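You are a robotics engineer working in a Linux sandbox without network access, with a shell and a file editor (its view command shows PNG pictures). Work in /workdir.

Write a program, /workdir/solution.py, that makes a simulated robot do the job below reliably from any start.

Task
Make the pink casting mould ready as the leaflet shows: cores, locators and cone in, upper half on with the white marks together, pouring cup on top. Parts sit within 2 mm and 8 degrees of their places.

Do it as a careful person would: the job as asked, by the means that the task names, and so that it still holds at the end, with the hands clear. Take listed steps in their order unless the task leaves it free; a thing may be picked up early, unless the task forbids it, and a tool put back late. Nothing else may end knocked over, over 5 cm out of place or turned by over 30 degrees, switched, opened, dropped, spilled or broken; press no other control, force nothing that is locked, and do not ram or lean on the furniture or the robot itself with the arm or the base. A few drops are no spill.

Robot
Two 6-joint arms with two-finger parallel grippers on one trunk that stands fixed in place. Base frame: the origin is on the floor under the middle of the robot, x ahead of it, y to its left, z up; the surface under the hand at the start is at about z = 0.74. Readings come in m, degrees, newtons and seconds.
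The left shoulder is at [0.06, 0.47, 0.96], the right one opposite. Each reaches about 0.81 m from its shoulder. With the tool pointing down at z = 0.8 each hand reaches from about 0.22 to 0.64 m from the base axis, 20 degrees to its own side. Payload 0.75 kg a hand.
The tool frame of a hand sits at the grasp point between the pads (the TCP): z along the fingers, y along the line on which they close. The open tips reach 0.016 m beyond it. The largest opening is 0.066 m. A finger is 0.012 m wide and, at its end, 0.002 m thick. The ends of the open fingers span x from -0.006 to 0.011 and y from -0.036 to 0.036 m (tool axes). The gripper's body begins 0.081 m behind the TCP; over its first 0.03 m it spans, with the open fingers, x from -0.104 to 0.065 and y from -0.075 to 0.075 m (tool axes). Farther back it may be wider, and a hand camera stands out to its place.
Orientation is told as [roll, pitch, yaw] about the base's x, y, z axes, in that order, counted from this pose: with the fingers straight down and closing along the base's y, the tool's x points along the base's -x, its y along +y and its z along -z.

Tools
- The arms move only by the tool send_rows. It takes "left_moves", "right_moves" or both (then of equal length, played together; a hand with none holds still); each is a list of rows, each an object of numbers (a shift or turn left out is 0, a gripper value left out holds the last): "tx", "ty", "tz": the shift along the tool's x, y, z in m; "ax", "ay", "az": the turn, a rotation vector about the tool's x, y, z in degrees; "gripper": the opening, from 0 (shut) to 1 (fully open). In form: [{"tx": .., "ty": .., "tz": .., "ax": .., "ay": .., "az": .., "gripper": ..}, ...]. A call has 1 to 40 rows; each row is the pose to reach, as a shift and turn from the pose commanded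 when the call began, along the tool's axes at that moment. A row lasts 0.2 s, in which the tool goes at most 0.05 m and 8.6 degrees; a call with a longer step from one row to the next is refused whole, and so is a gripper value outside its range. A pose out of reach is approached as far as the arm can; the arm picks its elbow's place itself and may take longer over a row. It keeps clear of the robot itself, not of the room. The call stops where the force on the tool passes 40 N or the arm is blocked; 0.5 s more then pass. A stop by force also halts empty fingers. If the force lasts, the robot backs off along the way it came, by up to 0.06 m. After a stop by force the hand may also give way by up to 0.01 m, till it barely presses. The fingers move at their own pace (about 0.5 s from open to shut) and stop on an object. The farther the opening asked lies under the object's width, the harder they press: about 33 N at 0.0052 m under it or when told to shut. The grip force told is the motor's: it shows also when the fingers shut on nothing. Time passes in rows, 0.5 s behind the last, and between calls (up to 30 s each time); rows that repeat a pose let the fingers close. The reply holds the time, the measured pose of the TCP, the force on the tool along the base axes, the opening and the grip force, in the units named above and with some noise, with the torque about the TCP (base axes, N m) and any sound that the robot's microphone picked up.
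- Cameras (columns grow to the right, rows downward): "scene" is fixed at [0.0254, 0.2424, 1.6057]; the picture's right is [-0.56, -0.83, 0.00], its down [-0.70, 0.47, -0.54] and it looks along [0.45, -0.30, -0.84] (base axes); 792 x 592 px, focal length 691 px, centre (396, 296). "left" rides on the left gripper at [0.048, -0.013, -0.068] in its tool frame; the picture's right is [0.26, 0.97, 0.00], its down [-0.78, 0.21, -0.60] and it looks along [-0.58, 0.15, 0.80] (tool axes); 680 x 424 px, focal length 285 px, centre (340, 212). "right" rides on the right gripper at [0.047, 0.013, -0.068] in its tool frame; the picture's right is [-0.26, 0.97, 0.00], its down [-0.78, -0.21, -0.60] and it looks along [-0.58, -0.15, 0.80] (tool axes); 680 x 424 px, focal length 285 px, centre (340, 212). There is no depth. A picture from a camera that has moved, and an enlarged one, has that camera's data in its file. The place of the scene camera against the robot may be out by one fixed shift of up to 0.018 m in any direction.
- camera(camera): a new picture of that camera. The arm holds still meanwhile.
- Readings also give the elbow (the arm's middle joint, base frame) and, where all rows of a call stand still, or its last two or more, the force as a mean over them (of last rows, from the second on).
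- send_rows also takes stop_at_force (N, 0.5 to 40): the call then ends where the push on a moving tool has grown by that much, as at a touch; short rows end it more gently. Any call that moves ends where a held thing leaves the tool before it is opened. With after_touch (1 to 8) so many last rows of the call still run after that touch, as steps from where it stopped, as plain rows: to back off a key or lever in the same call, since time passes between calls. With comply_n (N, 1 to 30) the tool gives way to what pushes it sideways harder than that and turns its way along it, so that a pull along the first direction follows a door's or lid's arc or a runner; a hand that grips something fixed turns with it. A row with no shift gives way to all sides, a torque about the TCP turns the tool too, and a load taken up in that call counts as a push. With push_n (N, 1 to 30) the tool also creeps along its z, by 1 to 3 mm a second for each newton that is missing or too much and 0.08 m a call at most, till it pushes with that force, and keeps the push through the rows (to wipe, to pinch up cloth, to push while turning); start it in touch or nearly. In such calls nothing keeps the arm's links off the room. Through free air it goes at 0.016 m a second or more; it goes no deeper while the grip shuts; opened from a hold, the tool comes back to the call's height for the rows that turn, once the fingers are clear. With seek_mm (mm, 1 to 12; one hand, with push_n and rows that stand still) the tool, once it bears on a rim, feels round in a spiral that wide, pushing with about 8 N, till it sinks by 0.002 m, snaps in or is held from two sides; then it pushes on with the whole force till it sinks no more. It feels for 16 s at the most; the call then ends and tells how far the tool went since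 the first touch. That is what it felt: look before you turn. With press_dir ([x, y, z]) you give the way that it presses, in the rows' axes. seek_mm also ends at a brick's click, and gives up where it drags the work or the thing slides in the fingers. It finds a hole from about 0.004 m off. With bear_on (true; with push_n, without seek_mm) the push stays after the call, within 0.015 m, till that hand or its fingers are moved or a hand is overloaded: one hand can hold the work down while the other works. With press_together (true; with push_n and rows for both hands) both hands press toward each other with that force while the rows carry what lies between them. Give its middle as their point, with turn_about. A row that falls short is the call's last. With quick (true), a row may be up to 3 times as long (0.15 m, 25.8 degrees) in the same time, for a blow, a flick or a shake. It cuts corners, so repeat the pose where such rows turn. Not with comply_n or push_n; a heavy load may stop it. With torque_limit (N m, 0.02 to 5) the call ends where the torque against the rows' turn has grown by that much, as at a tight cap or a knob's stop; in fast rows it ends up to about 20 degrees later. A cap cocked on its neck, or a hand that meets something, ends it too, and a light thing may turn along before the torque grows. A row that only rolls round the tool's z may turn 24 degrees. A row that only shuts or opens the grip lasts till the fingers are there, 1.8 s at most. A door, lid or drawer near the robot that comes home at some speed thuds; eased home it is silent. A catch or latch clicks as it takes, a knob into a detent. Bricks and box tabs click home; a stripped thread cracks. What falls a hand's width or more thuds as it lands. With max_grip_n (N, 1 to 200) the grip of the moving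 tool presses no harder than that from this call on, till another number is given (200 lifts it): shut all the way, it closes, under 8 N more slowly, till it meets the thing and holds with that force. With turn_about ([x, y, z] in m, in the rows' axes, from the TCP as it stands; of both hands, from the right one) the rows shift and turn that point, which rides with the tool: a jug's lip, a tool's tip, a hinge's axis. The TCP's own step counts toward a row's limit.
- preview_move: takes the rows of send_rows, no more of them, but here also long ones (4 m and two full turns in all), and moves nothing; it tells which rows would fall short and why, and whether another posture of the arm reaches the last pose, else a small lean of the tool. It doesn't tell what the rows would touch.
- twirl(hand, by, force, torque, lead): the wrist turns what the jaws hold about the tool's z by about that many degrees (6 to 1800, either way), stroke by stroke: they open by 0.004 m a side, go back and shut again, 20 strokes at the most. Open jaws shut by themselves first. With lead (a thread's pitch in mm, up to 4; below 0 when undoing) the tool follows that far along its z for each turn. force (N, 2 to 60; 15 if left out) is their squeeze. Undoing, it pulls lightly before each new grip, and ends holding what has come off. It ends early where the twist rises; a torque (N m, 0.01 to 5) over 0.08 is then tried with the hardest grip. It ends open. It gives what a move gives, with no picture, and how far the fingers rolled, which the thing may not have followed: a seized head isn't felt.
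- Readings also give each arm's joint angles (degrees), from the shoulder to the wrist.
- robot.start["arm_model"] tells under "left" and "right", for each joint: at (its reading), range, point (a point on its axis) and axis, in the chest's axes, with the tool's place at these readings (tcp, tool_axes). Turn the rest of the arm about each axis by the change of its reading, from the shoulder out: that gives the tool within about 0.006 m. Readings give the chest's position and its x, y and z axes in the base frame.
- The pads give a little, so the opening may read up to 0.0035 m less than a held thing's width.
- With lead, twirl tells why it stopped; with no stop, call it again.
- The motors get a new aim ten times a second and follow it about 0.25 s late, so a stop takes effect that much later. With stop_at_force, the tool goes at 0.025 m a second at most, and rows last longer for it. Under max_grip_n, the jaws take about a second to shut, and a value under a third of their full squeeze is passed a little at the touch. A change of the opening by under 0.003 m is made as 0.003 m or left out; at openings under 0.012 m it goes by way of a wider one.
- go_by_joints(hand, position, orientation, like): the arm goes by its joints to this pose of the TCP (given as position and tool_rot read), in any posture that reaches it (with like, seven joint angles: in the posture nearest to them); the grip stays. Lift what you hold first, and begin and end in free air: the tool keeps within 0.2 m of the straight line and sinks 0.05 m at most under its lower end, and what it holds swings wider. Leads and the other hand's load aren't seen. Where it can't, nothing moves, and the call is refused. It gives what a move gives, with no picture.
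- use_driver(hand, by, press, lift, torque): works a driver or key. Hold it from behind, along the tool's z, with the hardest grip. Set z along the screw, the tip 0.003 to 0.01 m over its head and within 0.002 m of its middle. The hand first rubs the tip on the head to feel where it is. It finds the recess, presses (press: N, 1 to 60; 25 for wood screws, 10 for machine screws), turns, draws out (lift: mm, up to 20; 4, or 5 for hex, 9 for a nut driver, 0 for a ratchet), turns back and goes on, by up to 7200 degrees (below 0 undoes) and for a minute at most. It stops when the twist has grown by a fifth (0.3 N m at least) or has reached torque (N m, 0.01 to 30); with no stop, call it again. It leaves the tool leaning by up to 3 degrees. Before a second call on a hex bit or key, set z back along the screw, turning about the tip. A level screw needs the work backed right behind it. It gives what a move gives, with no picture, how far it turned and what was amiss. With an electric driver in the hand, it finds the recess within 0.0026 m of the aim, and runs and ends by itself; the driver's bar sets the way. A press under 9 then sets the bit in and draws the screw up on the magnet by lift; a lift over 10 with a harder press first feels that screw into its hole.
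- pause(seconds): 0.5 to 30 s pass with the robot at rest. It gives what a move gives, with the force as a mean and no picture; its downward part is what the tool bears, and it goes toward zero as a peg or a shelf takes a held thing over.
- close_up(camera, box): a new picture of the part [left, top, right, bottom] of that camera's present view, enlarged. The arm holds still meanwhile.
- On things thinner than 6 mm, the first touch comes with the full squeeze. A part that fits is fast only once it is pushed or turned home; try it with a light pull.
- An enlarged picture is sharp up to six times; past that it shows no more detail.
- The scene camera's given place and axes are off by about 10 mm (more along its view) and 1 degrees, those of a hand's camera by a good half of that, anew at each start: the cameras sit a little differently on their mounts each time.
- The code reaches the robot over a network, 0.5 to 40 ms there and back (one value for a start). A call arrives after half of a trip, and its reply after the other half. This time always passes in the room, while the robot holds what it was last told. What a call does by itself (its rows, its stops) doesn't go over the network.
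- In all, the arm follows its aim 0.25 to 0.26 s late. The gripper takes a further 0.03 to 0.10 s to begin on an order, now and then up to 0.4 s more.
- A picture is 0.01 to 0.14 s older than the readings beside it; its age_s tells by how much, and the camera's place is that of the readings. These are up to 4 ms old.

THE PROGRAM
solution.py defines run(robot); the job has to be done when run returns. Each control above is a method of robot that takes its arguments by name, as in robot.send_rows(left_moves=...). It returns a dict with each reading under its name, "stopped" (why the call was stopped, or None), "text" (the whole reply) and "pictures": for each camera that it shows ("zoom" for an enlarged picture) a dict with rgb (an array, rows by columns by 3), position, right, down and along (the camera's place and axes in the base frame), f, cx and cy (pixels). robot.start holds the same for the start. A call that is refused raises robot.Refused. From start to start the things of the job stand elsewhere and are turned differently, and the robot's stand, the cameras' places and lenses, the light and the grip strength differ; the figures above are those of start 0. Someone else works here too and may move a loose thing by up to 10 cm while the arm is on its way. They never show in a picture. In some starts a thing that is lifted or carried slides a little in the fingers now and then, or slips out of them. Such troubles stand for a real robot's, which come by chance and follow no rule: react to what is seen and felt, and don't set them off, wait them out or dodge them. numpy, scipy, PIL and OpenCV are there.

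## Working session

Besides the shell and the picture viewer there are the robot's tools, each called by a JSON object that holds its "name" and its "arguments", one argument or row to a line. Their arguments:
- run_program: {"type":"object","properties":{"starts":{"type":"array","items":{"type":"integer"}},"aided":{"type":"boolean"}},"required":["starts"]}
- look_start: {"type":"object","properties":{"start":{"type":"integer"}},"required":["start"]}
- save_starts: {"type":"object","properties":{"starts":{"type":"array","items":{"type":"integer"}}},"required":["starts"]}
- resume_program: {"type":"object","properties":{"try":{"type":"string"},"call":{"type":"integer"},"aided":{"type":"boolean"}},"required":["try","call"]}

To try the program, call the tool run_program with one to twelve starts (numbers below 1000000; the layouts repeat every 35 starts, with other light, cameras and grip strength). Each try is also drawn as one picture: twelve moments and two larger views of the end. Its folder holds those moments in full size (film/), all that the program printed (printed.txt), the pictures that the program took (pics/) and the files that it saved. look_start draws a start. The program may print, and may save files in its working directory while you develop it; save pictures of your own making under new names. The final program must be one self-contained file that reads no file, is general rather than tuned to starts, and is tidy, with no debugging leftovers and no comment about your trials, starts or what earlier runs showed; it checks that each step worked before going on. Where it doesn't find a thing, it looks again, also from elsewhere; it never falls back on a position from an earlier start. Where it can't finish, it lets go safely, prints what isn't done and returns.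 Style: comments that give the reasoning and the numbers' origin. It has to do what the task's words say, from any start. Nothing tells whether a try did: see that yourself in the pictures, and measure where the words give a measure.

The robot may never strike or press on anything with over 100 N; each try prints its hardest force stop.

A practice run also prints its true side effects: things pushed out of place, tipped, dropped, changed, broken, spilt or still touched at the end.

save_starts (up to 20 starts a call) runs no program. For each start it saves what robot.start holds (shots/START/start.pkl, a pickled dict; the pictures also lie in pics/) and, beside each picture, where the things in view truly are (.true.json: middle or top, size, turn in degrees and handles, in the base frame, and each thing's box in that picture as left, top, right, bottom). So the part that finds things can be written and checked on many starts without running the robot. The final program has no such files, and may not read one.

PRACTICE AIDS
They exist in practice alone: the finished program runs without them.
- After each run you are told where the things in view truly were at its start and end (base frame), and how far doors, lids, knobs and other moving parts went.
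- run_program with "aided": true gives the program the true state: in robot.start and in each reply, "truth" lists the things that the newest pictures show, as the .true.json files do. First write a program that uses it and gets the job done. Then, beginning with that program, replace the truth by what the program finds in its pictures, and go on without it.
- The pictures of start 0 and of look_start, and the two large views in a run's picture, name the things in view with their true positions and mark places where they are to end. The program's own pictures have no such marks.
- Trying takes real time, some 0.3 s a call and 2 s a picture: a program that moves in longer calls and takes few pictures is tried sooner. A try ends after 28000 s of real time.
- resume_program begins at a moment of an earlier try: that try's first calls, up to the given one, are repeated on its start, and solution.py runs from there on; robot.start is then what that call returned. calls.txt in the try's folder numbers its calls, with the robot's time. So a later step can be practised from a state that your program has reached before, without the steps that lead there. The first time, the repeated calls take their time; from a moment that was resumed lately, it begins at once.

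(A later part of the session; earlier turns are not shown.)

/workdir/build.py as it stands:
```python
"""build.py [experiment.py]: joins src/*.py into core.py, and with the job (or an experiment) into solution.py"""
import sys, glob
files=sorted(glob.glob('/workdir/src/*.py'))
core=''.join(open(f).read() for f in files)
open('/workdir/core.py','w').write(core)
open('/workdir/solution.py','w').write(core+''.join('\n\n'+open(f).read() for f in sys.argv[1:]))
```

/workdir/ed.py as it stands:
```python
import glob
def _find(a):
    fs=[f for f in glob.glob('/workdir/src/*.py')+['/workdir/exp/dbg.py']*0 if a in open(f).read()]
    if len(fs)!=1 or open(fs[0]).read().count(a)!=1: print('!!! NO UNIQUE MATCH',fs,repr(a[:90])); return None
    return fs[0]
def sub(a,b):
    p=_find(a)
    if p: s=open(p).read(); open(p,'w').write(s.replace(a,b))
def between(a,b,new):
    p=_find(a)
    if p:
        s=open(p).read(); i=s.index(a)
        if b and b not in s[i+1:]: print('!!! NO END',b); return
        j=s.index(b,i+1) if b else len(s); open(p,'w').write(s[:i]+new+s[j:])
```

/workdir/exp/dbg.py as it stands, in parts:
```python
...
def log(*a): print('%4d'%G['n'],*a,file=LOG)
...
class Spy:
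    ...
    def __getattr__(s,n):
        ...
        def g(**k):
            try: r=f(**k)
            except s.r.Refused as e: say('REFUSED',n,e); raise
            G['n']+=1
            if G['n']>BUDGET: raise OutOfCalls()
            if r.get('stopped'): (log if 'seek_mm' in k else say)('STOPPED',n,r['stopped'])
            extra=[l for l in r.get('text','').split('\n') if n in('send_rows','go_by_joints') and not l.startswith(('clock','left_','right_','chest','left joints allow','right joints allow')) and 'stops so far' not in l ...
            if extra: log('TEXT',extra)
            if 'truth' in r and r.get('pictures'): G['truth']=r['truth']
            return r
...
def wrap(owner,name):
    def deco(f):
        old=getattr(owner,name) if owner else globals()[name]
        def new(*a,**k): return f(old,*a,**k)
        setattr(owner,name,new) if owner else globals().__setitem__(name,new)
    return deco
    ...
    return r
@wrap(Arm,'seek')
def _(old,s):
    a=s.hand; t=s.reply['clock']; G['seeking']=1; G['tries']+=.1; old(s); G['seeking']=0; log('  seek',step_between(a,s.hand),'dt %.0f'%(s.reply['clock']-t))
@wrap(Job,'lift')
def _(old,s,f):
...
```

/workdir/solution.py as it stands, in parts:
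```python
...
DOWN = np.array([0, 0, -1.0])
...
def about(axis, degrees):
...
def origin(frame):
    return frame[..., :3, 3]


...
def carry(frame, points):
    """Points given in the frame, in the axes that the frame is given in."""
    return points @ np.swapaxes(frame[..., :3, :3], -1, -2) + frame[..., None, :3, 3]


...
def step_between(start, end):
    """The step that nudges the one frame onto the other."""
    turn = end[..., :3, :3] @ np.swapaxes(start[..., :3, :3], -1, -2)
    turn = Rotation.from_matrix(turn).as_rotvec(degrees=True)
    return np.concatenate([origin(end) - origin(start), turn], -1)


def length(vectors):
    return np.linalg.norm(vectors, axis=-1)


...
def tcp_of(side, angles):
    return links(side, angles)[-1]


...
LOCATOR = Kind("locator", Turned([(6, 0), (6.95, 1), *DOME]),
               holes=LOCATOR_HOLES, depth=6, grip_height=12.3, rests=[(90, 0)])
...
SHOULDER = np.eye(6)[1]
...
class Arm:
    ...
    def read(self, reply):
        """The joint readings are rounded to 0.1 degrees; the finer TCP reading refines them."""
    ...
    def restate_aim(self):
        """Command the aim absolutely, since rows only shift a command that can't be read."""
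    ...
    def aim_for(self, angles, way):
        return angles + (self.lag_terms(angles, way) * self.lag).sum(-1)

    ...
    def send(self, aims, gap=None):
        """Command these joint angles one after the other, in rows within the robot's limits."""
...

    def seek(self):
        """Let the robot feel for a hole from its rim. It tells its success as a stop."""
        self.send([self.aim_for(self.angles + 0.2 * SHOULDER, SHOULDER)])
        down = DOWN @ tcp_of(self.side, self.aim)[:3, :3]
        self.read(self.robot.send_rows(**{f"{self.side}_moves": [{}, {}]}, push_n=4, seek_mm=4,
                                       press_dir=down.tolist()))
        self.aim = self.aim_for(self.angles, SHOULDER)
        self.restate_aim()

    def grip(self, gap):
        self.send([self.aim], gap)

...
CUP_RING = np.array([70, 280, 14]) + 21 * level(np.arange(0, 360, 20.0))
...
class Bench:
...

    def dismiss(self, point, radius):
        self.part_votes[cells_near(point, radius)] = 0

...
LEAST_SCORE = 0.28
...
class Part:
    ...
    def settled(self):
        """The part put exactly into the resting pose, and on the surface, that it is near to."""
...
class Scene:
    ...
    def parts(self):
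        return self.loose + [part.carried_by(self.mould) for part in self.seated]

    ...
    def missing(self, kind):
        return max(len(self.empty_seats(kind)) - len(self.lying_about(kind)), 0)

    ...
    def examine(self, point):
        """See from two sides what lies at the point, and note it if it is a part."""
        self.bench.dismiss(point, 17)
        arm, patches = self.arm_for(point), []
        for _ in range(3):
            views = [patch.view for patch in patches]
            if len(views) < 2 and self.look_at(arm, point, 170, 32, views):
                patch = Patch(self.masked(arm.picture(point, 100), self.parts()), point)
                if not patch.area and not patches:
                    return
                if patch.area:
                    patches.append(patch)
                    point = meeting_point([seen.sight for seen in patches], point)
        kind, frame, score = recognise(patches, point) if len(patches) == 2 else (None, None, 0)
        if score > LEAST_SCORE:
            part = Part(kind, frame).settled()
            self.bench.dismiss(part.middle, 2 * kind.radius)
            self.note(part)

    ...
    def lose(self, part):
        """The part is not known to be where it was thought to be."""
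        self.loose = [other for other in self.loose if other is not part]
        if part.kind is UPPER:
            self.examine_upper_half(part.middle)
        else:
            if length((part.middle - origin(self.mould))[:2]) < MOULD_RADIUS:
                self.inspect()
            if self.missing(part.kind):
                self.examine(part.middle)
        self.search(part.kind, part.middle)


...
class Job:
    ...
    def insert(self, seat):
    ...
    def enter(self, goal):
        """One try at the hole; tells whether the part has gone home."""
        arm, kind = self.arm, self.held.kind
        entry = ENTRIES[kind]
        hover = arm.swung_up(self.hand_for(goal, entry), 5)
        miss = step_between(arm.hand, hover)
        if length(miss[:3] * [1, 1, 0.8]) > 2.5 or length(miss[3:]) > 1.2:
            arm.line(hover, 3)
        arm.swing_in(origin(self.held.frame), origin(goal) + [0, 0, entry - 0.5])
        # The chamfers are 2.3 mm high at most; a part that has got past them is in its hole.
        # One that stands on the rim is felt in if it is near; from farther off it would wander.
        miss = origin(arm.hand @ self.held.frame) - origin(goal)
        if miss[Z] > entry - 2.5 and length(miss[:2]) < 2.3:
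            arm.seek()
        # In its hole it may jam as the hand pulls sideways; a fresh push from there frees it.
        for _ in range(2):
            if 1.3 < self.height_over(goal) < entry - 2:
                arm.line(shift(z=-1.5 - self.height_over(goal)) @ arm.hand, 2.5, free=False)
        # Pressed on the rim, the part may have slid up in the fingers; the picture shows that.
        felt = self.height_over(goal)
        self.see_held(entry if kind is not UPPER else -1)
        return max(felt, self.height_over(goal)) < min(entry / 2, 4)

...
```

```bash
cd /workdir && for d in runs/020_*; do grep -B6 "  seek " $d/log.txt | grep -E "swing|TEXT|  seek " | sed -e 's/swing from.*to/swing to/' | cut -c1-220; done | head -120
```

```text
 229   swing to [-0.4 -0.4  8.1]
 231 TEXT ['the right tool went since the first touch: [0.0006, 0.0004, -0.0084]', 'stopped in row 2 (right hand): it sank and bears again, or is held from two sides; the commanded pose is now the measured one']
 232   seek [ 0.3  0.3 -8.3 -0.6  0.5  0. ] dt 5
 375   swing to [0.5 0.4 6.9]
 377 TEXT ['the right tool went since the first touch: [0.0001, -0.0005, -0.0067]', 'stopped in row 2 (right hand): it sank and bears again, or is held from two sides; the commanded pose is now the measured one']
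 378   seek [  0.4  -0.4 -10.7   0.2  -0.5   0.2] dt 11
 401   swing to [1.3 0.8 8.5]
 403 TEXT ['the right tool went since the first touch: [0.0002, 0.0011, -0.0097]', 'stopped in row 2 (right hand): it sank and bears again, or is held from two sides; the commanded pose is now the measured one']
 404   seek [ 0.4  1.2 -9.7  0.4 -0.2  0.3] dt 7
 477   swing to [ 0.5 -2.   4.5]
 479 TEXT ['the left tool went since the first touch: [-0.0004, 0.0016, -0.0052]', 'stopped in row 2 (left hand): it sank and bears again, or is held from two sides; the commanded pose is now the measured one']
 480   seek [-0.3  1.8 -5.3  0.3  0.1  0.5] dt 7
 511   swing to [-0.5  0.8  4.6]
 513 TEXT ['the left tool went since the first touch: [0.0003, -0.0008, -0.0054]', 'stopped in row 2 (left hand): it sank and bears again, or is held from two sides; the commanded pose is now the measured one']
 514   seek [ 0.5 -1.  -5.4 -0.5  0.  -0. ] dt 7
 589   swing to [-0.2  0.8 10.5]
 591 TEXT ['the right tool went since the first touch: [-0.0003, -0.0011, -0.0107]', 'stopped in row 2 (right hand): it sank and bears again, or is held from two sides; the commanded pose is now the measured one']
 592   seek [  0.4  -0.8 -10.5   0.2   0.   -0.4] dt 7
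 186   swing to [ 0.3 -0.6  5.1]
 188 TEXT ['the left tool went since the first touch: [0.0007, -0.001, -0.0029]', 'stopped in row 2 (left hand): it sank and bears again, or is held from two sides; the commanded pose is now the measured one']
 189   seek [ 0.8 -1.3 -3.  -0.  -0.1  0. ] dt 8
 605   swing to [1.6 1.  5.2]
 607 TEXT ['the right tool went since the first touch: [-0.0041, -0.0037, -0.0059]', 'stopped in row 2 (right hand): it sank and bears again, or is held from two sides; the commanded pose is now the measured one']
 608   seek [-4.1 -3.8 -5.3  0.4  0.1  0.1] dt 7
 635   swing to [ 0.8 -1.6  6.5]
 637 TEXT ['the left tool went since the first touch: [-0.0038, 0.004, -0.0051]', 'stopped in row 2 (left hand): it sank and bears again, or is held from two sides; the commanded pose is now the measured one']
 638   seek [-3.6  4.3 -5.1  0.2 -0.5  0.3] dt 14
 427   swing to [1.1 1.6 9.6]
 429 TEXT ['the right tool went since the first touch: [-0.0014, -0.0025, -0.01]', 'stopped in row 2 (right hand): it sank and bears again, or is held from two sides; the commanded pose is now the measured one']
 430   seek [-1.9 -2.5 -9.7 -0.3  1.3  1.3] dt 12
 467   swing to [0.  0.9 7.1]
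 469 TEXT ['the left tool went since the first touch: [0.0067, 0.0059, 0.0]', 'stopped in row 2 (left hand): it sank and bears again, or is held from two sides; the commanded pose is now the measured one']
 470   seek [ 6.7  4.7 -8.3  0.1  0.4  0.2] dt 19
 549   swing to [-0.2  0.7  6.7]
 551 TEXT ['the left tool went since the first touch: [-0.0015, 0.0033, -0.0001]']
 552   seek [-0.9  3.  -6.6 -0.2 -0.6  0.3] dt 19
 579   swing to [-0.3 -0.2  4. ]
 581 TEXT ['the right tool went since the first touch: [-0.001, -0.0017, -0.0059]', 'stopped in row 2 (right hand): it sank and bears again, or is held from two sides; the commanded pose is now the measured one']
 582   seek [-0.4 -1.1 -6.1 -0.2 -0.3  0.3] dt 14
 609   swing to [-1.4  0.3  4.9]
 611 TEXT ['the left tool went since the first touch: [0.002, -0.0013, -0.0059]', 'stopped in row 2 (left hand): it sank and bears again, or is held from two sides; the commanded pose is now the measured one']
 612   seek [ 1.6 -1.1 -5.6  0.4  0.7 -0.3] dt 7
 657   swing to [0.5 0.6 5.8]
 659 TEXT ['the right tool went since the first touch: [0.0001, 0.0001, -0.005]', 'stopped in row 2 (right hand): it sank and bears again, or is held from two sides; the commanded pose is now the measured one']
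 660   seek [ 0.1 -0.2 -5.2 -0.5  0.3  0.3] dt 5
 223   swing to [ 0.1 -0.3  8. ]
 225 TEXT ['the left tool went since the first touch: [-0.0035, 0.0052, -0.0001]']
 226   seek [-4.   5.2 -7.7 -0.2  0.2 -0.2] dt 19
 295   swing to [0.2 0.3 8.3]
 297 TEXT ['the left tool went since the first touch: [0.0008, -0.001, -0.0017]', 'stopped in row 2 (left hand): it sank and bears again, or is held from two sides; the commanded pose is now the measured one']
 298   seek [ 1.8 -1.7 -7.8  0.1  0.1 -0.2] dt 9
 465   swing to [0.4 0.3 4.6]
 467 TEXT ['the left tool went since the first touch: [-0.0013, 0.0036, -0.0006]']
 468   seek [-1.8  4.2 -4.5  0.1  0.   0.1] dt 19
 496   swing to [ 1.   1.9 13.2]
 498 TEXT ['the right tool went since the first touch: [-0.0005, -0.0024, -0.0144]', 'stopped in row 2 (right hand): it sank and bears again, or is held from two sides; the commanded pose is now the measured one']
 499   seek [ -0.5  -1.5 -13.4   1.6  -3.1   2.6] dt 10
 278   swing to [1.  0.1 9.4]
 280 TEXT ['the left tool went since the first touch: [-0.0001, 0.0, -0.0082]', 'stopped in row 2 (left hand): it sank and bears again, or is held from two sides; the commanded pose is now the measured one']
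 281   seek [-0.1  0.3 -8.5  0.4 -0.1 -0.1] dt 6
 337   swing to [ 0.2 -0.2  8.8]
 339 TEXT ['the left tool went since the first touch: [-0.0004, 0.0001, -0.0087]', 'stopped in row 2 (left hand): it sank and bears again, or is held from two sides; the commanded pose is now the measured one']
 340   seek [-0.5  0.  -8.9 -0.1  0.   0.1] dt 6
 407   swing to [-0.   1.2  6.7]
 409 TEXT ['the left tool went since the first touch: [0.0002, -0.0005, -0.0083]', 'stopped in row 2 (left hand): it sank and bears again, or is held from two sides; the commanded pose is now the measured one']
 410   seek [ 0.2 -0.9 -9.   0.1  0.1 -0.1] dt 5
 524   swing to [ 0.5 -0.4  4.2]
 526 TEXT ['the left tool went since the first touch: [-0.0007, 0.0015, -0.0036]', 'stopped in row 2 (left hand): it sank and bears again, or is held from two sides; the commanded pose is now the measured one']
 527   seek [-0.5  1.3 -3.4 -0.2 -0.3  0.1] dt 11
 550   swing to [ 1.6 -1.1  5.4]
 552 TEXT ['the left tool went since the first touch: [-0.0035, 0.0006, -0.0049]', 'stopped in row 2 (left hand): it sank and bears again, or is held from two sides; the commanded pose is now the measured one']
 553   seek [-3.9  0.9 -4.9  1.4  0.4  0.1] dt 12
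 618   swing to [ 1.3 -0.9 12.4]
 620 TEXT ['the left tool went since the first touch: [0.0084, 0.0098, -0.0137]', 'stopped in row 2 (left hand): it sank and bears again, or is held from two sides; the commanded pose is now the measured one']
 621   seek [  8.6   9.8 -13.8   0.6   0.1   0.3] dt 15
 245   swing to [0.4 1.2 5.5]
 247 TEXT ['the right tool went since the first touch: [-0.0005, -0.0006, -0.0055]', 'stopped in row 2 (right hand): it sank and bears again, or is held from two sides; the commanded pose is now the measured one']
 248   seek [ 0.  -0.8 -5.3 -0.  -1.   0.1] dt 8
 270   swing to [ 1.7  0.7 10. ]
 272 TEXT ['the right tool went since the first touch: [-0.0023, -0.0012, -0.0098]', 'stopped in row 2 (right hand): it sank and bears again, or is held from two sides; the commanded pose is now the measured one']
 273   seek [-2.1 -1.3 -9.7  0.3 -0.2  0.3] dt 8
 296   swing to [-0.6  1.2  8.8]
 298 TEXT ['the left tool went since the first touch: [-0.0011, 0.0044, 0.0009]', 'stopped in row 2 (left hand): it sank and bears again, or is held from two sides; the commanded pose is now the measured one']
 299   seek [-1.1  3.4 -7.8 -0.3 -0.  -0.3] dt 19
 413   swing to [ 0.6 -0.6  7.3]
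 415 TEXT ['the left tool went since the first touch: [-0.0007, 0.0004, -0.0087]', 'stopped in row 2 (left hand): it sank and bears again, or is held from two sides; the commanded pose is now the measured one']
 416   seek [-0.4  0.1 -8.7 -0.7 -0.2 -0.1] dt 6
 441   swing to [-1.   0.6  7.3]
 443 TEXT ['the left tool went since the first touch: [0.0013, 0.0031, 0.0]']
 444   seek [ 1.4  2.9 -8.6  1.1  0.9  0.5] dt 21
 470   swing to [-0.3  0.4  6.7]
 472 TEXT ['the left tool went since the first touch: [-0.0043, 0.0032, 0.0001]']
 473   seek [-4.1  3.5 -6.8  0.5 -0.4  0.4] dt 20
 543   swing to [ 0.2 -0.6  4.9]
 545 TEXT ['the right tool went since the first touch: [0.0003, 0.0, -0.0002]']
 546   seek [ 0.2  0.  -3.5 -1.2  0.   1.4] dt 19
 218   swing to [ 0.  -0.3  7.8]
 220 TEXT ['the left tool went since the first touch: [-0.0022, 0.0065, -0.0001]']
 221   seek [-2.2  6.4 -8.  -0.3  0.3 -0. ] dt 19
 596   swing to [ 1.1 -0.9  5.6]
 598 TEXT ['the left tool went since the first touch: [-0.0064, 0.0011, -0.0059]', 'stopped in row 2 (left hand): it sank and bears again, or is held from two sides; the commanded pose is now the measured one']
 599   seek [-6.3  1.4 -5.9  0.5  0.1  0.4] dt 9
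 668   swing to [-1.4  1.4 11.9]
 670 TEXT ['the right tool went since the first touch: [0.0014, 0.0, -0.0115]', 'stopped in row 2 (right hand): it sank and bears again, or is held from two sides; the commanded pose is now the measured one']
 671   seek [  1.8   0.1 -11.6  -0.2  -0.3  -0.2] dt 7
 700   swing to [-1.1  1.2 12.5]
 702 TEXT ['the left tool went since the first touch: [0.0006, -0.0008, -0.0119]', 'stopped in row 2 (left hand): it sank and bears again, or is held from two sides; the commanded pose is now the measured one']
 703   seek [  0.8  -1.1 -12.5   0.2   0.   -0.2] dt 5
 193   swing to [-0.2 -0.4  8.2]
 195 TEXT ['the right tool went since the first touch: [-0.0014, -0.0038, -0.0001]']
 196   seek [-0.9 -3.5 -8.5  0.2 -0.5  0.5] dt 20
 225   swing to [ 0.7 -0.6  7.6]
 227 TEXT ['the left tool went since the first touch: [-0.001, 0.0009, -0.008]', 'stopped in row 2 (left hand): it sank and bears again, or is held from two sides; the commanded pose is now the measured one']
 228   seek [-1.   0.7 -7.7 -0.3 -0.2  0.1] dt 6
 465   swing to [0.1 0.6 5.6]
 467 TEXT ['the right tool went since the first touch: [0.0004, 0.0, -0.0052]', 'stopped in row 2 (right hand): it sank and bears again, or is held from two sides; the commanded pose is now the measured one']
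 468   seek [ 0.3 -0.1 -5.6 -0.3 -0.1  0.1] dt 7
 491   swing to [0.7 1.3 5.9]
 493 TEXT ['the right tool went since the first touch: [0.0045, -0.0118, -0.0011]']
 494   seek [  5.6 -11.1  -0.7   0.7  -0.6   0.4] dt 16
```

```bash
cd /workdir && cat > /tmp/e2.py <<'EOF'
import sys; sys.path.insert(0,'/workdir')
from ed import *
between('''    def seek(self):''','''    def grip(self, gap):''','''    def press(self, **how):
        """Let the robot push straight down by itself. It tells the end of a search as a stop."""
        self.send([self.aim_for(self.angles + 0.2 * SHOULDER, SHOULDER)])
        down = DOWN @ tcp_of(self.side, self.aim)[:3, :3]
        moves = {f"{self.side}_moves": [{}] * 4}
        self.read(self.robot.send_rows(**moves, press_dir=down.tolist(), **how))
        self.aim = self.aim_for(self.angles, SHOULDER)
        self.restate_aim()

''')
between('''        # The chamfers are 2.3 mm high at most''','''        # In its hole it may jam''','''        # The chamfers are 2.3 mm high at most; a part that has got past them is in its hole. One
        # that stands on the rim is pushed, and only then felt in, as a search that begins inside
        # the hole drags the mould about. From more than a chamfer away it would wander off.
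        for how in (dict(push_n=6), dict(push_n=4, seek_mm=4)):
            miss = origin(arm.hand @ self.held.frame) - origin(goal)
            if abs(miss[Z] - entry) < 2.5 and length(miss[:2]) < 2.3:
                arm.press(**how)
''')
sub('''            if self.missing(part.kind):
                self.examine(part.middle)
''','''            if all(length(other.middle - part.middle) > 6 for other in self.parts()):
                self.examine(part.middle)
''')
sub('''        if score > LEAST_SCORE:
            part = Part(kind, frame).settled()
''','''        # The shadow in the cup's ring passes for a black locator, though for a poor one.
        shadow = kind is LOCATOR and self.bench.in_ring(point)
        if score > (2 if shadow else 1) * LEAST_SCORE:
            part = Part(kind, frame).settled()
''')
sub('''    def dismiss(self, point, radius):
''','''    def in_ring(self, point):
        return length((point - carry(self.board, CUP_RING).mean(0))[:2]) < 15

    def dismiss(self, point, radius):
''')
EOF
./py /tmp/e2.py; grep -n "bench.board\|Bench()" src/*.py; python - <<'EOF'
s=open('/workdir/exp/dbg.py').read()
a=s.index("@wrap(Arm,'seek')"); b=s.index("@wrap(Job,'lift')")
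s=s[:a]+'''@wrap(Arm,'press')
def _(old,s,**k):
    a=s.hand; t=s.reply['clock']; G['seeking']=1; G['tries']+=.1 if 'seek_mm' in k else .01; old(s,**k); G['seeking']=0; log('  seek' if 'seek_mm' in k else '  push',step_between(a,s.hand),'dt %.0f'%(s.reply['clock']-t))
'''+s[b:]
s=s.replace("(log if 'seek_mm' in k else say)","(log if 'push_n' in k else say)")
open('/workdir/exp/dbg.py','w').write(s)
EOF
python build.py exp/dbg.py; python -c "import ast;ast.parse(open('solution.py').read())"
```

```text
src/g_scene.py:81:        self.calibration, self.bench = Calibration(), Bench()
src/g_scene.py:246:        self.bench, self.loose = Bench(), []
```

{"name": "run_program", "arguments": {
  "starts": [47,48,49,50,51,52,53,54,55,56,57,58],
  "aided": true
}}

```text
start 47: the program ran to its end; ended at 833 s after 588 calls; force stops 0; side effects: none; picture: runs/021_start47/film.png
truly, at the start (base frame, m): lower mould half middle [0.451, -0.03, 0.762], turned -90.0 degrees; drop core middle [0.375, 0.106, 0.763], turned -80.0 degrees; drop core middle [0.566, 0.126, 0.763], turned -138.0 degrees; drop core middle [0.461, 0.206, 0.763], turned 74.0 degrees; drop core middle [0.517, 0.098, 0.763], turned 9.0 degrees; round core middle [0.559, 0.093, 0.763], turned 35.0 degrees; round core middle [0.56, 0.188, 0.763], turned -91.0 degrees; round core middle [0.4, 0.245, 0.763], turned -160.0 degrees; round core middle [0.476, 0.105, 0.763], turned -90.0 degrees; domed locator middle [0.516, 0.206, 0.762], turned 37.0 degrees; domed locator middle [0.43, 0.117, 0.762], turned 89.0 degrees; domed locator middle [0.57, 0.059, 0.762], turned -123.0 degrees; spreader cone middle [0.528, 0.151, 0.764], turned -90.0 degrees; upper mould half middle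 [0.449, -0.255, 0.773], turned -55.0 degrees; pouring cup middle [0.57, 0.236, 0.775], turned -2.0 degrees; mould board middle [0.451, -0.03, 0.753], turned -90.0 degrees
truly, at the end (base frame, m): lower mould half middle [0.451, -0.03, 0.762], turned -91.0 degrees; spreader cone middle [0.451, -0.031, 0.778], turned -89.0 degrees; upper mould half middle [0.452, -0.03, 0.793], turned -91.0 degrees; pouring cup middle [0.451, -0.03, 0.823], turned 25.0 degrees; folded work t-shirt middle [0.472, 0.491, 0.769], turned -89.0 degrees; folded work t-shirt middle [0.478, 0.483, 0.749], turned -91.0 degrees; polishing cloth middle [0.508, -0.497, 0.756], its own corners [[0.424, -0.463, 0.741], [0.404, -0.545, 0.742], [0.574, -0.495, 0.741], [0.545, -0.372, 0.741]], 32% lying open
251   seated drop core False 0.29 0.52 0.4 4.5 TRUE [2.6 3.5 3. ] t11
251 LOSE drop core [415. -72. 773.] lean 0
588 END 1421s cpu 22s pics 172 c1.01 d1 d1.01 d1.11 d1 d1.01 r1 r2.01 r1 r1 l1 l1 l2.01 u2 p1.

start 48: the program ran to its end; ended at 775 s after 506 calls; force stops 0; side effects: none; picture: runs/021_start48/film.png
truly, at the start (base frame, m): lower mould half middle [0.381, -0.063, 0.762], turned 5.0 degrees; drop core middle [0.332, 0.062, 0.763], turned -80.0 degrees; drop core middle [0.488, 0.09, 0.763], turned 45.0 degrees; drop core middle [0.407, 0.19, 0.763], turned 16.0 degrees; drop core middle [0.546, 0.055, 0.751], turned -58.0 degrees; round core middle [0.359, 0.092, 0.763], turned 80.0 degrees; round core middle [0.434, 0.224, 0.763], turned 164.0 degrees; round core middle [0.403, 0.119, 0.763], turned 137.0 degrees; round core middle [0.434, 0.062, 0.763], turned -90.0 degrees; domed locator middle [0.431, 0.153, 0.762], turned -29.0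 degrees; domed locator middle [0.396, 0.067, 0.762], turned -16.0 degrees; domed locator middle [0.3, 0.075, 0.762], turned -19.0 degrees; spreader cone middle [0.544, -0.102, 0.757], turned -82.0 degrees; upper mould half middle [0.41, -0.298, 0.773], turned -55.0 degrees; pouring cup middle [0.519, 0.175, 0.775], turned 115.0 degrees; folded work t-shirt middle [0.422, 0.441, 0.769], turned -89.0 degrees
truly, at the end (base frame, m): lower mould half middle [0.381, -0.062, 0.762], turned 5.0 degrees; spreader cone middle [0.381, -0.062, 0.778], turned -76.0 degrees; upper mould half middle [0.382, -0.062, 0.793], turned 5.0 degrees; pouring cup middle [0.382, -0.062, 0.823], turned 161.0 degrees; folded work t-shirt middle [0.422, 0.441, 0.769], turned -89.0 degrees; folded work t-shirt middle [0.428, 0.433, 0.749], turned -91.0 degrees; polishing cloth middle [0.458, -0.547, 0.756], its own corners [[0.374, -0.513, 0.741], [0.354, -0.595, 0.742], [0.524, -0.545, 0.741], [0.495, -0.422, 0.741]], 32% lying open
506 END 1153s cpu 24s pics 158 c1.01 d1 d1 d1 d1 r1 r1 r1 r1.01 l1 l1 l1 u1 p1

start 49: the program ran to its end; ended at 895 s after 616 calls; force stops 0; side effects: none; picture: runs/021_start49/film.png
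truly, at the start (base frame, m): lower mould half middle [0.46, -0.073, 0.762], turned -90.0 degrees; drop core middle [0.382, 0.062, 0.763], turned -80.0 degrees; drop core middle [0.343, -0.078, 0.763], turned -126.0 degrees; drop core middle [0.36, 0.161, 0.763], turned -12.0 degrees; drop core middle [0.59, -0.031, 0.751], turned -56.0 degrees; round core middle [0.38, 0.109, 0.763], turned -90.0 degrees; round core middle [0.444, 0.212, 0.763], turned -60.0 degrees; round core middle [0.403, 0.204, 0.763], turned -126.0 degrees; round core middle [0.484, 0.062, 0.763], turned -90.0 degrees; domed locator middle [0.472, 0.171, 0.762], turned -176.0 degrees; domed locator middle [0.453, 0.069, 0.762], turned 131.0 degrees; domed locator middle [0.525, 0.065, 0.762], turned -159.0 degrees; spreader cone middle [0.325, -0.003, 0.757], turned 5.0 degrees; upper mould half middle [0.427, -0.296, 0.773], turned -79.0 degrees; pouring cup middle [0.572, 0.143, 0.775], turned 113.0 degrees; mould board middle [0.46, -0.073, 0.753], turned -90.0 degrees
truly, at the end (base frame, m): lower mould half middle [0.46, -0.074, 0.762], turned -90.0 degrees; spreader cone middle [0.46, -0.074, 0.778], turned -75.0 degrees; upper mould half middle [0.46, -0.074, 0.793], turned -90.0 degrees; pouring cup middle [0.46, -0.074, 0.823], turned 98.0 degrees; folded work t-shirt middle [0.472, 0.441, 0.769], turned -89.0 degrees; folded work t-shirt middle [0.478, 0.433, 0.749], turned -91.0 degrees; polishing cloth middle [0.508, -0.547, 0.756], its own corners [[0.424, -0.513, 0.741], [0.404, -0.595, 0.742], [0.574, -0.545, 0.741], [0.545, -0.422, 0.741]], 32% lying open
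259   confirm round core 0.04 False [-1.   0.4 -0.2  0.   0.   0. ] TRUE [25.2 61.6  0.2] t0
259 LOSE round core [486.  61. 763.] lean 0
410 STOPPED send_rows stopped in row 8 (right hand): the held thing left the tool; the command
411 restate right [-0.  -1.6 -0.6  0.   0.1 -0.2]
412 NO GRIP gap 0.0
412 LOSE round core [370. -32. 762.] lean 1
616 END 1418s cpu 24s pics 188 c1 d1 d1 d1 d1 r1 r4.01 r1 r1 l1.11 l1 l1 u1 p1

start 50: the program ran to its end; ended at 1519 s after 1101 calls; force stops 0; side effects: round core is still touched; round core does not stay where it was left; picture: runs/021_start50/film.png
truly, at the start (base frame, m): lower mould half middle [0.41, -0.023, 0.762], turned -90.0 degrees; drop core middle [0.332, 0.112, 0.763], turned -80.0 degrees; drop core middle [0.274, 0.093, 0.745], turned 98.0 degrees; drop core middle [0.353, 0.206, 0.763], turned -18.0 degrees; drop core middle [0.273, -0.076, 0.751], turned 107.0 degrees; round core middle [0.54, -0.052, 0.751], turned 31.0 degrees; round core middle [0.32, 0.218, 0.763], turned 128.0 degrees; round core middle [0.43, 0.272, 0.763], turned 51.0 degrees; round core middle [0.434, 0.112, 0.763], turned -90.0 degrees; domed locator middle [0.448, 0.208, 0.762], turned -1.0 degrees; domed locator middle [0.382, 0.112, 0.762], turned -90.0 degrees; domed locator middle [0.297, 0.159, 0.762], turned -27.0 degrees; spreader cone middle [0.562, -0.007, 0.75], turned -33.0 degrees; upper mould half middle [0.32, -0.258, 0.773], turned 95.0 degrees; pouring cup middle [0.48, 0.257, 0.775], turned -90.0 degrees; mould board middle [0.41, -0.023, 0.753], turned -90.0 degrees
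truly, at the end (base frame, m): lower mould half middle [0.411, -0.017, 0.762], turned -91.0 degrees; drop core middle [0.376, 0.019, 0.773], turned -137.0 degrees; drop core middle [0.376, -0.052, 0.773], turned -46.0 degrees; drop core middle [0.447, 0.018, 0.773], turned 133.0 degrees; drop core middle [0.446, -0.053, 0.773], turned 44.0 degrees; round core middle [0.467, -0.017, 0.773], turned 46.0 degrees; round core middle [0.321, 0.219, 0.763], turned 128.0 degrees; round core middle [0.431, 0.273, 0.763], turned 51.0 degrees; round core middle [0.412, 0.038, 0.787], turned -110.0 degrees; domed locator middle [0.449, 0.209, 0.762], turned -1.0 degrees; domed locator middle [0.383, 0.113, 0.762], turned -90.0 degrees; domed locator middle [0.298, 0.16, 0.762], turned -27.0 degrees; spreader cone middle [0.411, -0.017, 0.778], turned -119.0 degrees; upper mould half middle [0.321, -0.257, 0.773], turned 95.0 degrees; pouring cup middle [0.481, 0.258, 0.775], turned -90.0 degrees; mould board middle [0.411, -0.022, 0.753], turned -90.0 degrees
152 ASIDE cone
159 LOSE cone [ 320. -130.  762.] lean 137
171 ASIDE cone
177 LOSE cone [ 321. -126.  772.] lean 1
237 CANNOT PUT
286 ASIDE cone
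292 LOSE cone [ 323. -128.  772.] lean 1
1101 OUT OF CALLS
1101 END 2763s cpu 70s pics 319 c4.13 c5.01 c4.13 c5.01 c5.22 c5.24 c4.12 c5 c5.02 c5.02 c1 d1

start 51: the program ran to its end; ended at 944 s after 634 calls; force stops 0; side effects: none; picture: runs/021_start51/film.png
truly, at the start (base frame, m): lower mould half middle [0.51, -0.073, 0.762], turned -90.0 degrees; drop core middle [0.444, 0.045, 0.763], turned 30.0 degrees; drop core middle [0.403, 0.088, 0.763], turned -172.0 degrees; drop core middle [0.458, 0.131, 0.763], turned -3.0 degrees; drop core middle [0.393, -0.028, 0.763], turned 133.0 degrees; round core middle [0.457, -0.199, 0.763], turned -116.0 degrees; round core middle [0.408, 0.147, 0.763], turned -130.0 degrees; round core middle [0.505, 0.116, 0.763], turned -70.0 degrees; round core middle [0.518, 0.066, 0.763], turned 153.0 degrees; domed locator middle [0.364, 0.202, 0.747], turned -90.0 degrees; domed locator middle [0.482, 0.062, 0.762], turned -90.0 degrees; domed locator middle [0.537, 0.112, 0.762], turned -50.0 degrees; spreader cone middle [0.618, 0.103, 0.764], turned -79.0 degrees; upper mould half middle [0.511, -0.326, 0.773], turned 90.0 degrees; pouring cup middle [0.654, 0.151, 0.76], turned 174.0 degrees; mould board middle [0.51, -0.073, 0.753], turned -90.0 degrees
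truly, at the end (base frame, m): lower mould half middle [0.515, -0.074, 0.762], turned -89.0 degrees; drop core middle [0.55, -0.108, 0.773], turned 46.0 degrees; drop core middle [0.479, -0.039, 0.773], turned -135.0 degrees; drop core middle [0.55, -0.038, 0.773], turned 136.0 degrees; drop core middle [0.48, -0.109, 0.773], turned -45.0 degrees; round core middle [0.515, -0.13, 0.773], turned -82.0 degrees; round core middle [0.514, -0.018, 0.773], turned 168.0 degrees; domed locator middle [0.442, -0.101, 0.776], turned 38.0 degrees; spreader cone middle [0.515, -0.074, 0.778], turned -64.0 degrees; upper mould half middle [0.515, -0.073, 0.793], turned -89.0 degrees; pouring cup middle [0.515, -0.073, 0.823], turned -141.0 degrees; polishing cloth middle [0.558, -0.547, 0.756], its own corners [[0.474, -0.513, 0.741], [0.454, -0.595, 0.742], [0.624, -0.545, 0.741], [0.595, -0.422, 0.741]], 32% lying open
152   confirm cone 0.05 False [0.6 2.3 0.3 0.  0.  0. ] TRUE [-22.7  56.1  -0.3] t0
152 LOSE cone [622.  98. 764.] lean 0
211   learn left [ 4.1 -1.1 -0.1 -0.   0.  -0.1] False
211 LOSE cone [512. -78. 778.] lean 0
634 END 1582s cpu 27s pics 183 c2.12 d1.11 d1 d1 d1 r1 r1 r1 r1 l1 l1 l2.01 u1 p2.12

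start 52: the program ran to its end; ended at 860 s after 570 calls; force stops 0; side effects: none; picture: runs/021_start52/film.png
truly, at the start (base frame, m): lower mould half middle [0.46, -0.073, 0.762], turned -90.0 degrees; drop core middle [0.382, 0.062, 0.763], turned -80.0 degrees; drop core middle [0.542, 0.097, 0.763], turned 138.0 degrees; drop core middle [0.344, 0.13, 0.763], turned 174.0 degrees; drop core middle [0.45, 0.107, 0.763], turned 103.0 degrees; round core middle [0.346, 0.007, 0.763], turned -2.0 degrees; round core middle [0.478, 0.234, 0.763], turned -118.0 degrees; round core middle [0.607, 0.158, 0.747], turned -91.0 degrees; round core middle [0.484, 0.062, 0.763], turned -90.0 degrees; domed locator middle [0.371, 0.204, 0.762], turned -98.0 degrees; domed locator middle [0.432, 0.062, 0.762], turned -90.0 degrees; domed locator middle [0.332, 0.049, 0.75], turned 100.0 degrees; spreader cone middle [0.595, 0.103, 0.757], turned 83.0 degrees; upper mould half middle [0.466, -0.273, 0.773], turned -180.0 degrees; pouring cup middle [0.53, 0.207, 0.775], turned -90.0 degrees; mould board middle [0.46, -0.073, 0.753], turned -90.0 degrees
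truly, at the end (base frame, m): lower mould half middle [0.46, -0.073, 0.762], turned -90.0 degrees; spreader cone middle [0.46, -0.073, 0.778], turned 75.0 degrees; upper mould half middle [0.46, -0.073, 0.793], turned -90.0 degrees; pouring cup middle [0.46, -0.072, 0.823], turned -56.0 degrees; folded work t-shirt middle [0.472, 0.441, 0.769], turned -89.0 degrees; folded work t-shirt middle [0.478, 0.433, 0.749], turned -91.0 degrees; polishing cloth middle [0.508, -0.547, 0.756], its own corners [[0.424, -0.513, 0.741], [0.404, -0.595, 0.742], [0.574, -0.545, 0.741], [0.545, -0.422, 0.741]], 32% lying open
570 END 1314s cpu 23s pics 162 c1 d1 d1 d1.01 d1.11 r1.01 r1 r1 r1 l1.01 l1 l1 u1 p1

start 53: the program ran to its end; ended at 1124 s after 713 calls; force stops 0; side effects: none; picture: runs/021_start53/film.png
truly, at the start (base frame, m): lower mould half middle [0.395, -0.056, 0.762], turned -1.0 degrees; drop core middle [0.332, 0.062, 0.763], turned -80.0 degrees; drop core middle [0.368, 0.109, 0.763], turned -60.0 degrees; drop core middle [0.47, 0.125, 0.763], turned 119.0 degrees; drop core middle [0.276, -0.085, 0.751], turned -123.0 degrees; round core middle [0.33, 0.109, 0.763], turned -90.0 degrees; round core middle [0.383, 0.243, 0.763], turned -92.0 degrees; round core middle [0.417, 0.208, 0.763], turned -164.0 degrees; round core middle [0.434, 0.062, 0.763], turned -90.0 degrees; domed locator middle [0.529, 0.142, 0.762], turned -46.0 degrees; domed locator middle [0.382, 0.062, 0.762], turned -90.0 degrees; domed locator middle [0.55, -0.004, 0.75], turned 13.0 degrees; spreader cone middle [0.527, -0.135, 0.764], turned -28.0 degrees; upper mould half middle [0.425, -0.286, 0.773], turned -179.0 degrees; pouring cup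 middle [0.52, 0.202, 0.775], turned 90.0 degrees; mould board middle [0.41, -0.073, 0.753], turned -90.0 degrees
truly, at the end (base frame, m): lower mould half middle [0.404, -0.084, 0.762], turned -1.0 degrees; spreader cone middle [0.405, -0.084, 0.778], turned 0.0 degrees; upper mould half middle [0.405, -0.083, 0.793], turned -1.0 degrees; pouring cup middle [0.405, -0.083, 0.823], turned 129.0 degrees; folded work t-shirt middle [0.422, 0.441, 0.769], turned -89.0 degrees; folded work t-shirt middle [0.428, 0.433, 0.749], turned -91.0 degrees; polishing cloth middle [0.458, -0.547, 0.756], its own corners [[0.374, -0.513, 0.741], [0.354, -0.595, 0.742], [0.524, -0.545, 0.741], [0.495, -0.422, 0.741]], 32% lying open
182   learn right [  9.1 -29.3  -0.5  -0.1  -0.1   0.3] False
713 END 1691s cpu 38s pics 220 c0 c1.01 d2.01 d1.01 d1 d1 r1 r1 r1 r1.01 l2.12 l1 l1 u1 p1

start 54: the program ran to its end; ended at 1100 s after 713 calls; force stops 0; side effects: none; picture: runs/021_start54/film.png
truly, at the start (base frame, m): lower mould half middle [0.46, -0.073, 0.762], turned -90.0 degrees; drop core middle [0.382, 0.062, 0.763], turned -80.0 degrees; drop core middle [0.607, -0.099, 0.749], turned 110.0 degrees; drop core middle [0.606, 0.235, 0.749], turned 77.0 degrees; drop core middle [0.606, -0.04, 0.749], turned -89.0 degrees; round core middle [0.367, 0.093, 0.763], turned -138.0 degrees; round core middle [0.394, 0.211, 0.763], turned -9.0 degrees; round core middle [0.576, 0.144, 0.763], turned 106.0 degrees; round core middle [0.484, 0.062, 0.763], turned -90.0 degrees; domed locator middle [0.504, 0.146, 0.762], turned 34.0 degrees; domed locator middle [0.432, 0.062, 0.762], turned -90.0 degrees; domed locator middle [0.322, 0.008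, 0.75], turned 22.0 degrees; spreader cone middle [0.575, 0.078, 0.764], turned 128.0 degrees; upper mould half middle [0.514, -0.287, 0.773], turned -100.0 degrees; pouring cup middle [0.53, 0.207, 0.775], turned -90.0 degrees; mould board middle [0.46, -0.073, 0.753], turned -90.0 degrees
truly, at the end (base frame, m): lower mould half middle [0.461, -0.073, 0.762], turned -90.0 degrees; upper mould half middle [0.461, -0.073, 0.793], turned -90.0 degrees; pouring cup middle [0.461, -0.072, 0.823], turned -49.0 degrees; folded work t-shirt middle [0.472, 0.441, 0.769], turned -89.0 degrees; folded work t-shirt middle [0.478, 0.433, 0.749], turned -91.0 degrees; polishing cloth middle [0.508, -0.547, 0.756], its own corners [[0.424, -0.513, 0.741], [0.404, -0.595, 0.742], [0.574, -0.545, 0.741], [0.545, -0.422, 0.741]], 32% lying open
174 ASIDE drop core
181 LOSE drop core [ 411. -209.  758.] lean 90
305 ASIDE drop core
312 LOSE drop core [ 412. -209.  759.] lean 90
338   confirm drop core 0.28 False [-1.6 -2.7  0.1 -0.   0.   0.7] TRUE [ 0.7  2.6 -0.3] t90
338 LOSE drop core [ 378. -271.  758.] lean 90
450   confirm round core 0.00 False [ 0.6 -0.2  0.1  0.   0.   0. ] TRUE [-77.6  38.4  -0.1] t
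713 END 1703s cpu 56s pics 195 c1.01 d1.01 d1 d1.01 d1 r1 r1 r1 r1.01 l3.13 l1 l1 u1.11 p1

start 55: the program ran to its end; ended at 1053 s after 709 calls; force stops 0; side effects: none; picture: runs/021_start55/film.png
truly, at the start (base frame, m): lower mould half middle [0.46, -0.023, 0.762], turned -90.0 degrees; drop core middle [0.382, 0.112, 0.763], turned -80.0 degrees; drop core middle [0.35, -0.046, 0.763], turned -2.0 degrees; drop core middle [0.53, 0.187, 0.763], turned 80.0 degrees; drop core middle [0.535, 0.103, 0.763], turned -161.0 degrees; round core middle [0.324, 0.058, 0.751], turned -58.0 degrees; round core middle [0.479, 0.205, 0.763], turned -120.0 degrees; round core middle [0.557, 0.278, 0.763], turned -23.0 degrees; round core middle [0.484, 0.112, 0.763], turned -90.0 degrees; domed locator middle [0.317, 0.208, 0.747], turned -80.0 degrees; domed locator middle [0.432, 0.112, 0.762], turned -90.0 degrees; domed locator middle [0.574, 0.006, 0.762], turned -40.0 degrees; spreader cone middle [0.616, 0.137, 0.75], turned 114.0 degrees; upper mould half middle [0.486, -0.271, 0.773], turned 89.0 degrees; pouring cup middle [0.628, 0.224, 0.759], turned 90.0 degrees; mould board middle [0.46, -0.023, 0.753], turned -90.0 degrees
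truly, at the end (base frame, m): lower mould half middle [0.464, -0.022, 0.762], turned -90.0 degrees; spreader cone middle [0.464, -0.022, 0.778], turned -72.0 degrees; upper mould half middle [0.464, -0.022, 0.793], turned -90.0 degrees; pouring cup middle [0.465, -0.022, 0.823], turned 50.0 degrees; folded work t-shirt middle [0.472, 0.491, 0.769], turned -89.0 degrees; folded work t-shirt middle [0.478, 0.483, 0.749], turned -91.0 degrees; polishing cloth middle [0.508, -0.497, 0.756], its own corners [[0.424, -0.463, 0.741], [0.404, -0.545, 0.742], [0.574, -0.495, 0.741], [0.545, -0.372, 0.741]], 32% lying open
173 missing {'drop core': 1}
555 ASIDE locator
561 LOSE locator [369. 140. 762.] lean 0
709 END 1658s cpu 33s pics 204 c1.11 d1 d1 d1 d1 r1 r1 r1.01 r1 l1 l2 l1.01 u3.02 p1.01

start 56: the program ran to its end; ended at 797 s after 541 calls; force stops 0; side effects: none; picture: runs/021_start56/film.png
truly, at the start (base frame, m): lower mould half middle [0.41, -0.073, 0.762], turned -90.0 degrees; drop core middle [0.332, 0.062, 0.763], turned -80.0 degrees; drop core middle [0.519, -0.139, 0.763], turned -9.0 degrees; drop core middle [0.47, 0.116, 0.763], turned 108.0 degrees; drop core middle [0.365, 0.1, 0.763], turned 19.0 degrees; round core middle [0.27, 0.023, 0.751], turned -92.0 degrees; round core middle [0.331, 0.147, 0.763], turned -25.0 degrees; round core middle [0.298, 0.139, 0.763], turned -49.0 degrees; round core middle [0.434, 0.062, 0.763], turned -90.0 degrees; domed locator middle [0.362, 0.236, 0.762], turned 109.0 degrees; domed locator middle [0.389, 0.045, 0.762], turned 11.0 degrees; domed locator middle [0.24, 0.09, 0.747], turned 91.0 degrees; spreader cone middle [0.549, 0.094, 0.752], turned 81.0 degrees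; upper mould half middle [0.41, -0.298, 0.773], turned -55.0 degrees; pouring cup middle [0.445, 0.17, 0.775], turned 8.0 degrees; mould board middle [0.41, -0.073, 0.753], turned -90.0 degrees
truly, at the end (base frame, m): lower mould half middle [0.41, -0.073, 0.762], turned -90.0 degrees; spreader cone middle [0.41, -0.073, 0.778], turned 30.0 degrees; upper mould half middle [0.41, -0.073, 0.793], turned -90.0 degrees; pouring cup middle [0.41, -0.073, 0.823], turned 105.0 degrees; folded work t-shirt middle [0.422, 0.441, 0.769], turned -89.0 degrees; folded work t-shirt middle [0.428, 0.433, 0.749], turned -91.0 degrees; polishing cloth middle [0.458, -0.547, 0.756], its own corners [[0.374, -0.513, 0.741], [0.354, -0.595, 0.742], [0.524, -0.545, 0.741], [0.495, -0.422, 0.741]], 32% lying open
135   confirm cone 0.06 False [-2.7 -0.6 -0.1  0.   0.   0. ] TRUE [10.9 82.7  0.1] t0
135 LOSE cone [554.  87. 752.] lean 0
541 END 1228s cpu 22s pics 164 c2 d1.01 d1 d1.01 d1.01 r1 r1 r1.01 r1 l1 l1.01 l1 u1 p1

start 57: the program ran to its end; ended at 1066 s after 737 calls; force stops 0; side effects: none; picture: runs/021_start57/film.png
truly, at the start (base frame, m): lower mould half middle [0.46, -0.073, 0.762], turned -90.0 degrees; drop core middle [0.382, 0.062, 0.763], turned -80.0 degrees; drop core middle [0.576, -0.084, 0.763], turned 108.0 degrees; drop core middle [0.351, 0.123, 0.763], turned 96.0 degrees; drop core middle [0.591, -0.046, 0.751], turned 137.0 degrees; round core middle [0.347, 0.067, 0.763], turned -103.0 degrees; round core middle [0.572, 0.159, 0.763], turned -162.0 degrees; round core middle [0.561, 0.126, 0.763], turned 22.0 degrees; round core middle [0.492, 0.054, 0.763], turned -69.0 degrees; domed locator middle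 [0.448, 0.231, 0.762], turned -87.0 degrees; domed locator middle [0.426, 0.054, 0.762], turned 121.0 degrees; domed locator middle [0.347, 0.012, 0.762], turned 86.0 degrees; spreader cone middle [0.305, -0.035, 0.75], turned 110.0 degrees; upper mould half middle [0.422, -0.307, 0.773], turned 10.0 degrees; pouring cup middle [0.496, 0.162, 0.775], turned 99.0 degrees; mould board middle [0.46, -0.073, 0.753], turned -90.0 degrees
truly, at the end (base frame, m): lower mould half middle [0.46, -0.073, 0.762], turned -90.0 degrees; upper mould half middle [0.46, -0.073, 0.793], turned -90.0 degrees; pouring cup middle [0.46, -0.072, 0.823], turned 58.0 degrees; folded work t-shirt middle [0.472, 0.441, 0.769], turned -89.0 degrees; folded work t-shirt middle [0.478, 0.433, 0.749], turned -91.0 degrees; polishing cloth middle [0.508, -0.547, 0.756], its own corners [[0.424, -0.513, 0.741], [0.404, -0.595, 0.742], [0.574, -0.545, 0.741], [0.545, -0.422, 0.741]], 32% lying open
203 ASIDE cone
209 LOSE cone [ 373. -180.  771.] lean 1
243 CANNOT PUT
737 END 1808s cpu 27s pics 206 c5 c1.11 c1 d1 d1.01 d1.11 d1 r1 r1 r1.01 r1 l1 l2.02 l1 c1.11

start 58: the program ran to its end; ended at 1965 s after 1101 calls; force stops 0; side effects: none; picture: runs/021_start58/film.png
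truly, at the start (base frame, m): lower mould half middle [0.418, -0.063, 0.762], turned -177.0 degrees; drop core middle [0.337, 0.06, 0.763], turned -79.0 degrees; drop core middle [0.297, -0.056, 0.763], turned -72.0 degrees; drop core middle [0.394, 0.218, 0.763], turned 96.0 degrees; drop core middle [0.41, 0.108, 0.763], turned 141.0 degrees; round core middle [0.477, 0.077, 0.763], turned 125.0 degrees; round core middle [0.556, 0.233, 0.747], turned 90.0 degrees; round core middle [0.432, 0.225, 0.763], turned -102.0 degrees; round core middle [0.439, 0.06, 0.763], turned -89.0 degrees; domed locator middle [0.496, 0.144, 0.762], turned -95.0 degrees; domed locator middle [0.412, 0.075, 0.762], turned 97.0 degrees; domed locator middle [0.297, 0.109, 0.762], turned -103.0 degrees; spreader cone middle [0.531, 0.081, 0.764], turned 118.0 degrees; upper mould half middle [0.418, -0.3, 0.773], turned -54.0 degrees; pouring cup middle [0.484, 0.206, 0.775], turned -89.0 degrees; mould board middle [0.416, -0.075, 0.753], turned -89.0 degrees
truly, at the end (base frame, m): lower mould half middle [0.418, -0.063, 0.762], turned -177.0 degrees; upper mould half middle [0.418, -0.063, 0.793], turned -177.0 degrees; pouring cup middle [0.457, 0.183, 0.778], turned -62.0 degrees; folded work t-shirt middle [0.422, 0.441, 0.769], turned -89.0 degrees; folded work t-shirt middle [0.428, 0.433, 0.749], turned -91.0 degrees; polishing cloth middle [0.458, -0.547, 0.756], its own corners [[0.374, -0.513, 0.741], [0.354, -0.595, 0.742], [0.524, -0.545, 0.741], [0.495, -0.422, 0.741]], 32% lying open; mould board middle [0.416, -0.075, 0.753], turned -89.0 degrees; laundry tub middle [0.794, 0.399, 0.79], turned -88.0 degrees; work t-shirt middle [0.785, 0.421, 0.788], its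 own corners (two of the hem, then the upper outer ends) [[0.692, 0.41, 0.748], [0.796, 0.44, 0.746], [0.71, 0.289, 0.756], [0.715, 0.479, 0.745]], the middle of its top edge [0.897, 0.392, 0.748], 12% lying open; mould leaflet middle [0.707, -0.08, 0.873], turned -87.0 degrees
505   confirm pouring cup 0.16 False [ 1.6 -6.  -0.1  0.   0.   0. ] TRUE [-27.9 -16.7   3.1] 
565 missing {'pouring cup': 1}
667 missing {'pouring cup': 1}
825 missing {'pouring cup': 1}
1101 OUT OF CALLS
1101 END 2573s cpu 115s pics 389 c1 d1 d1 d1 d1 r1 r1 r2 r1 l1.01 l1 l2.12 u1
```

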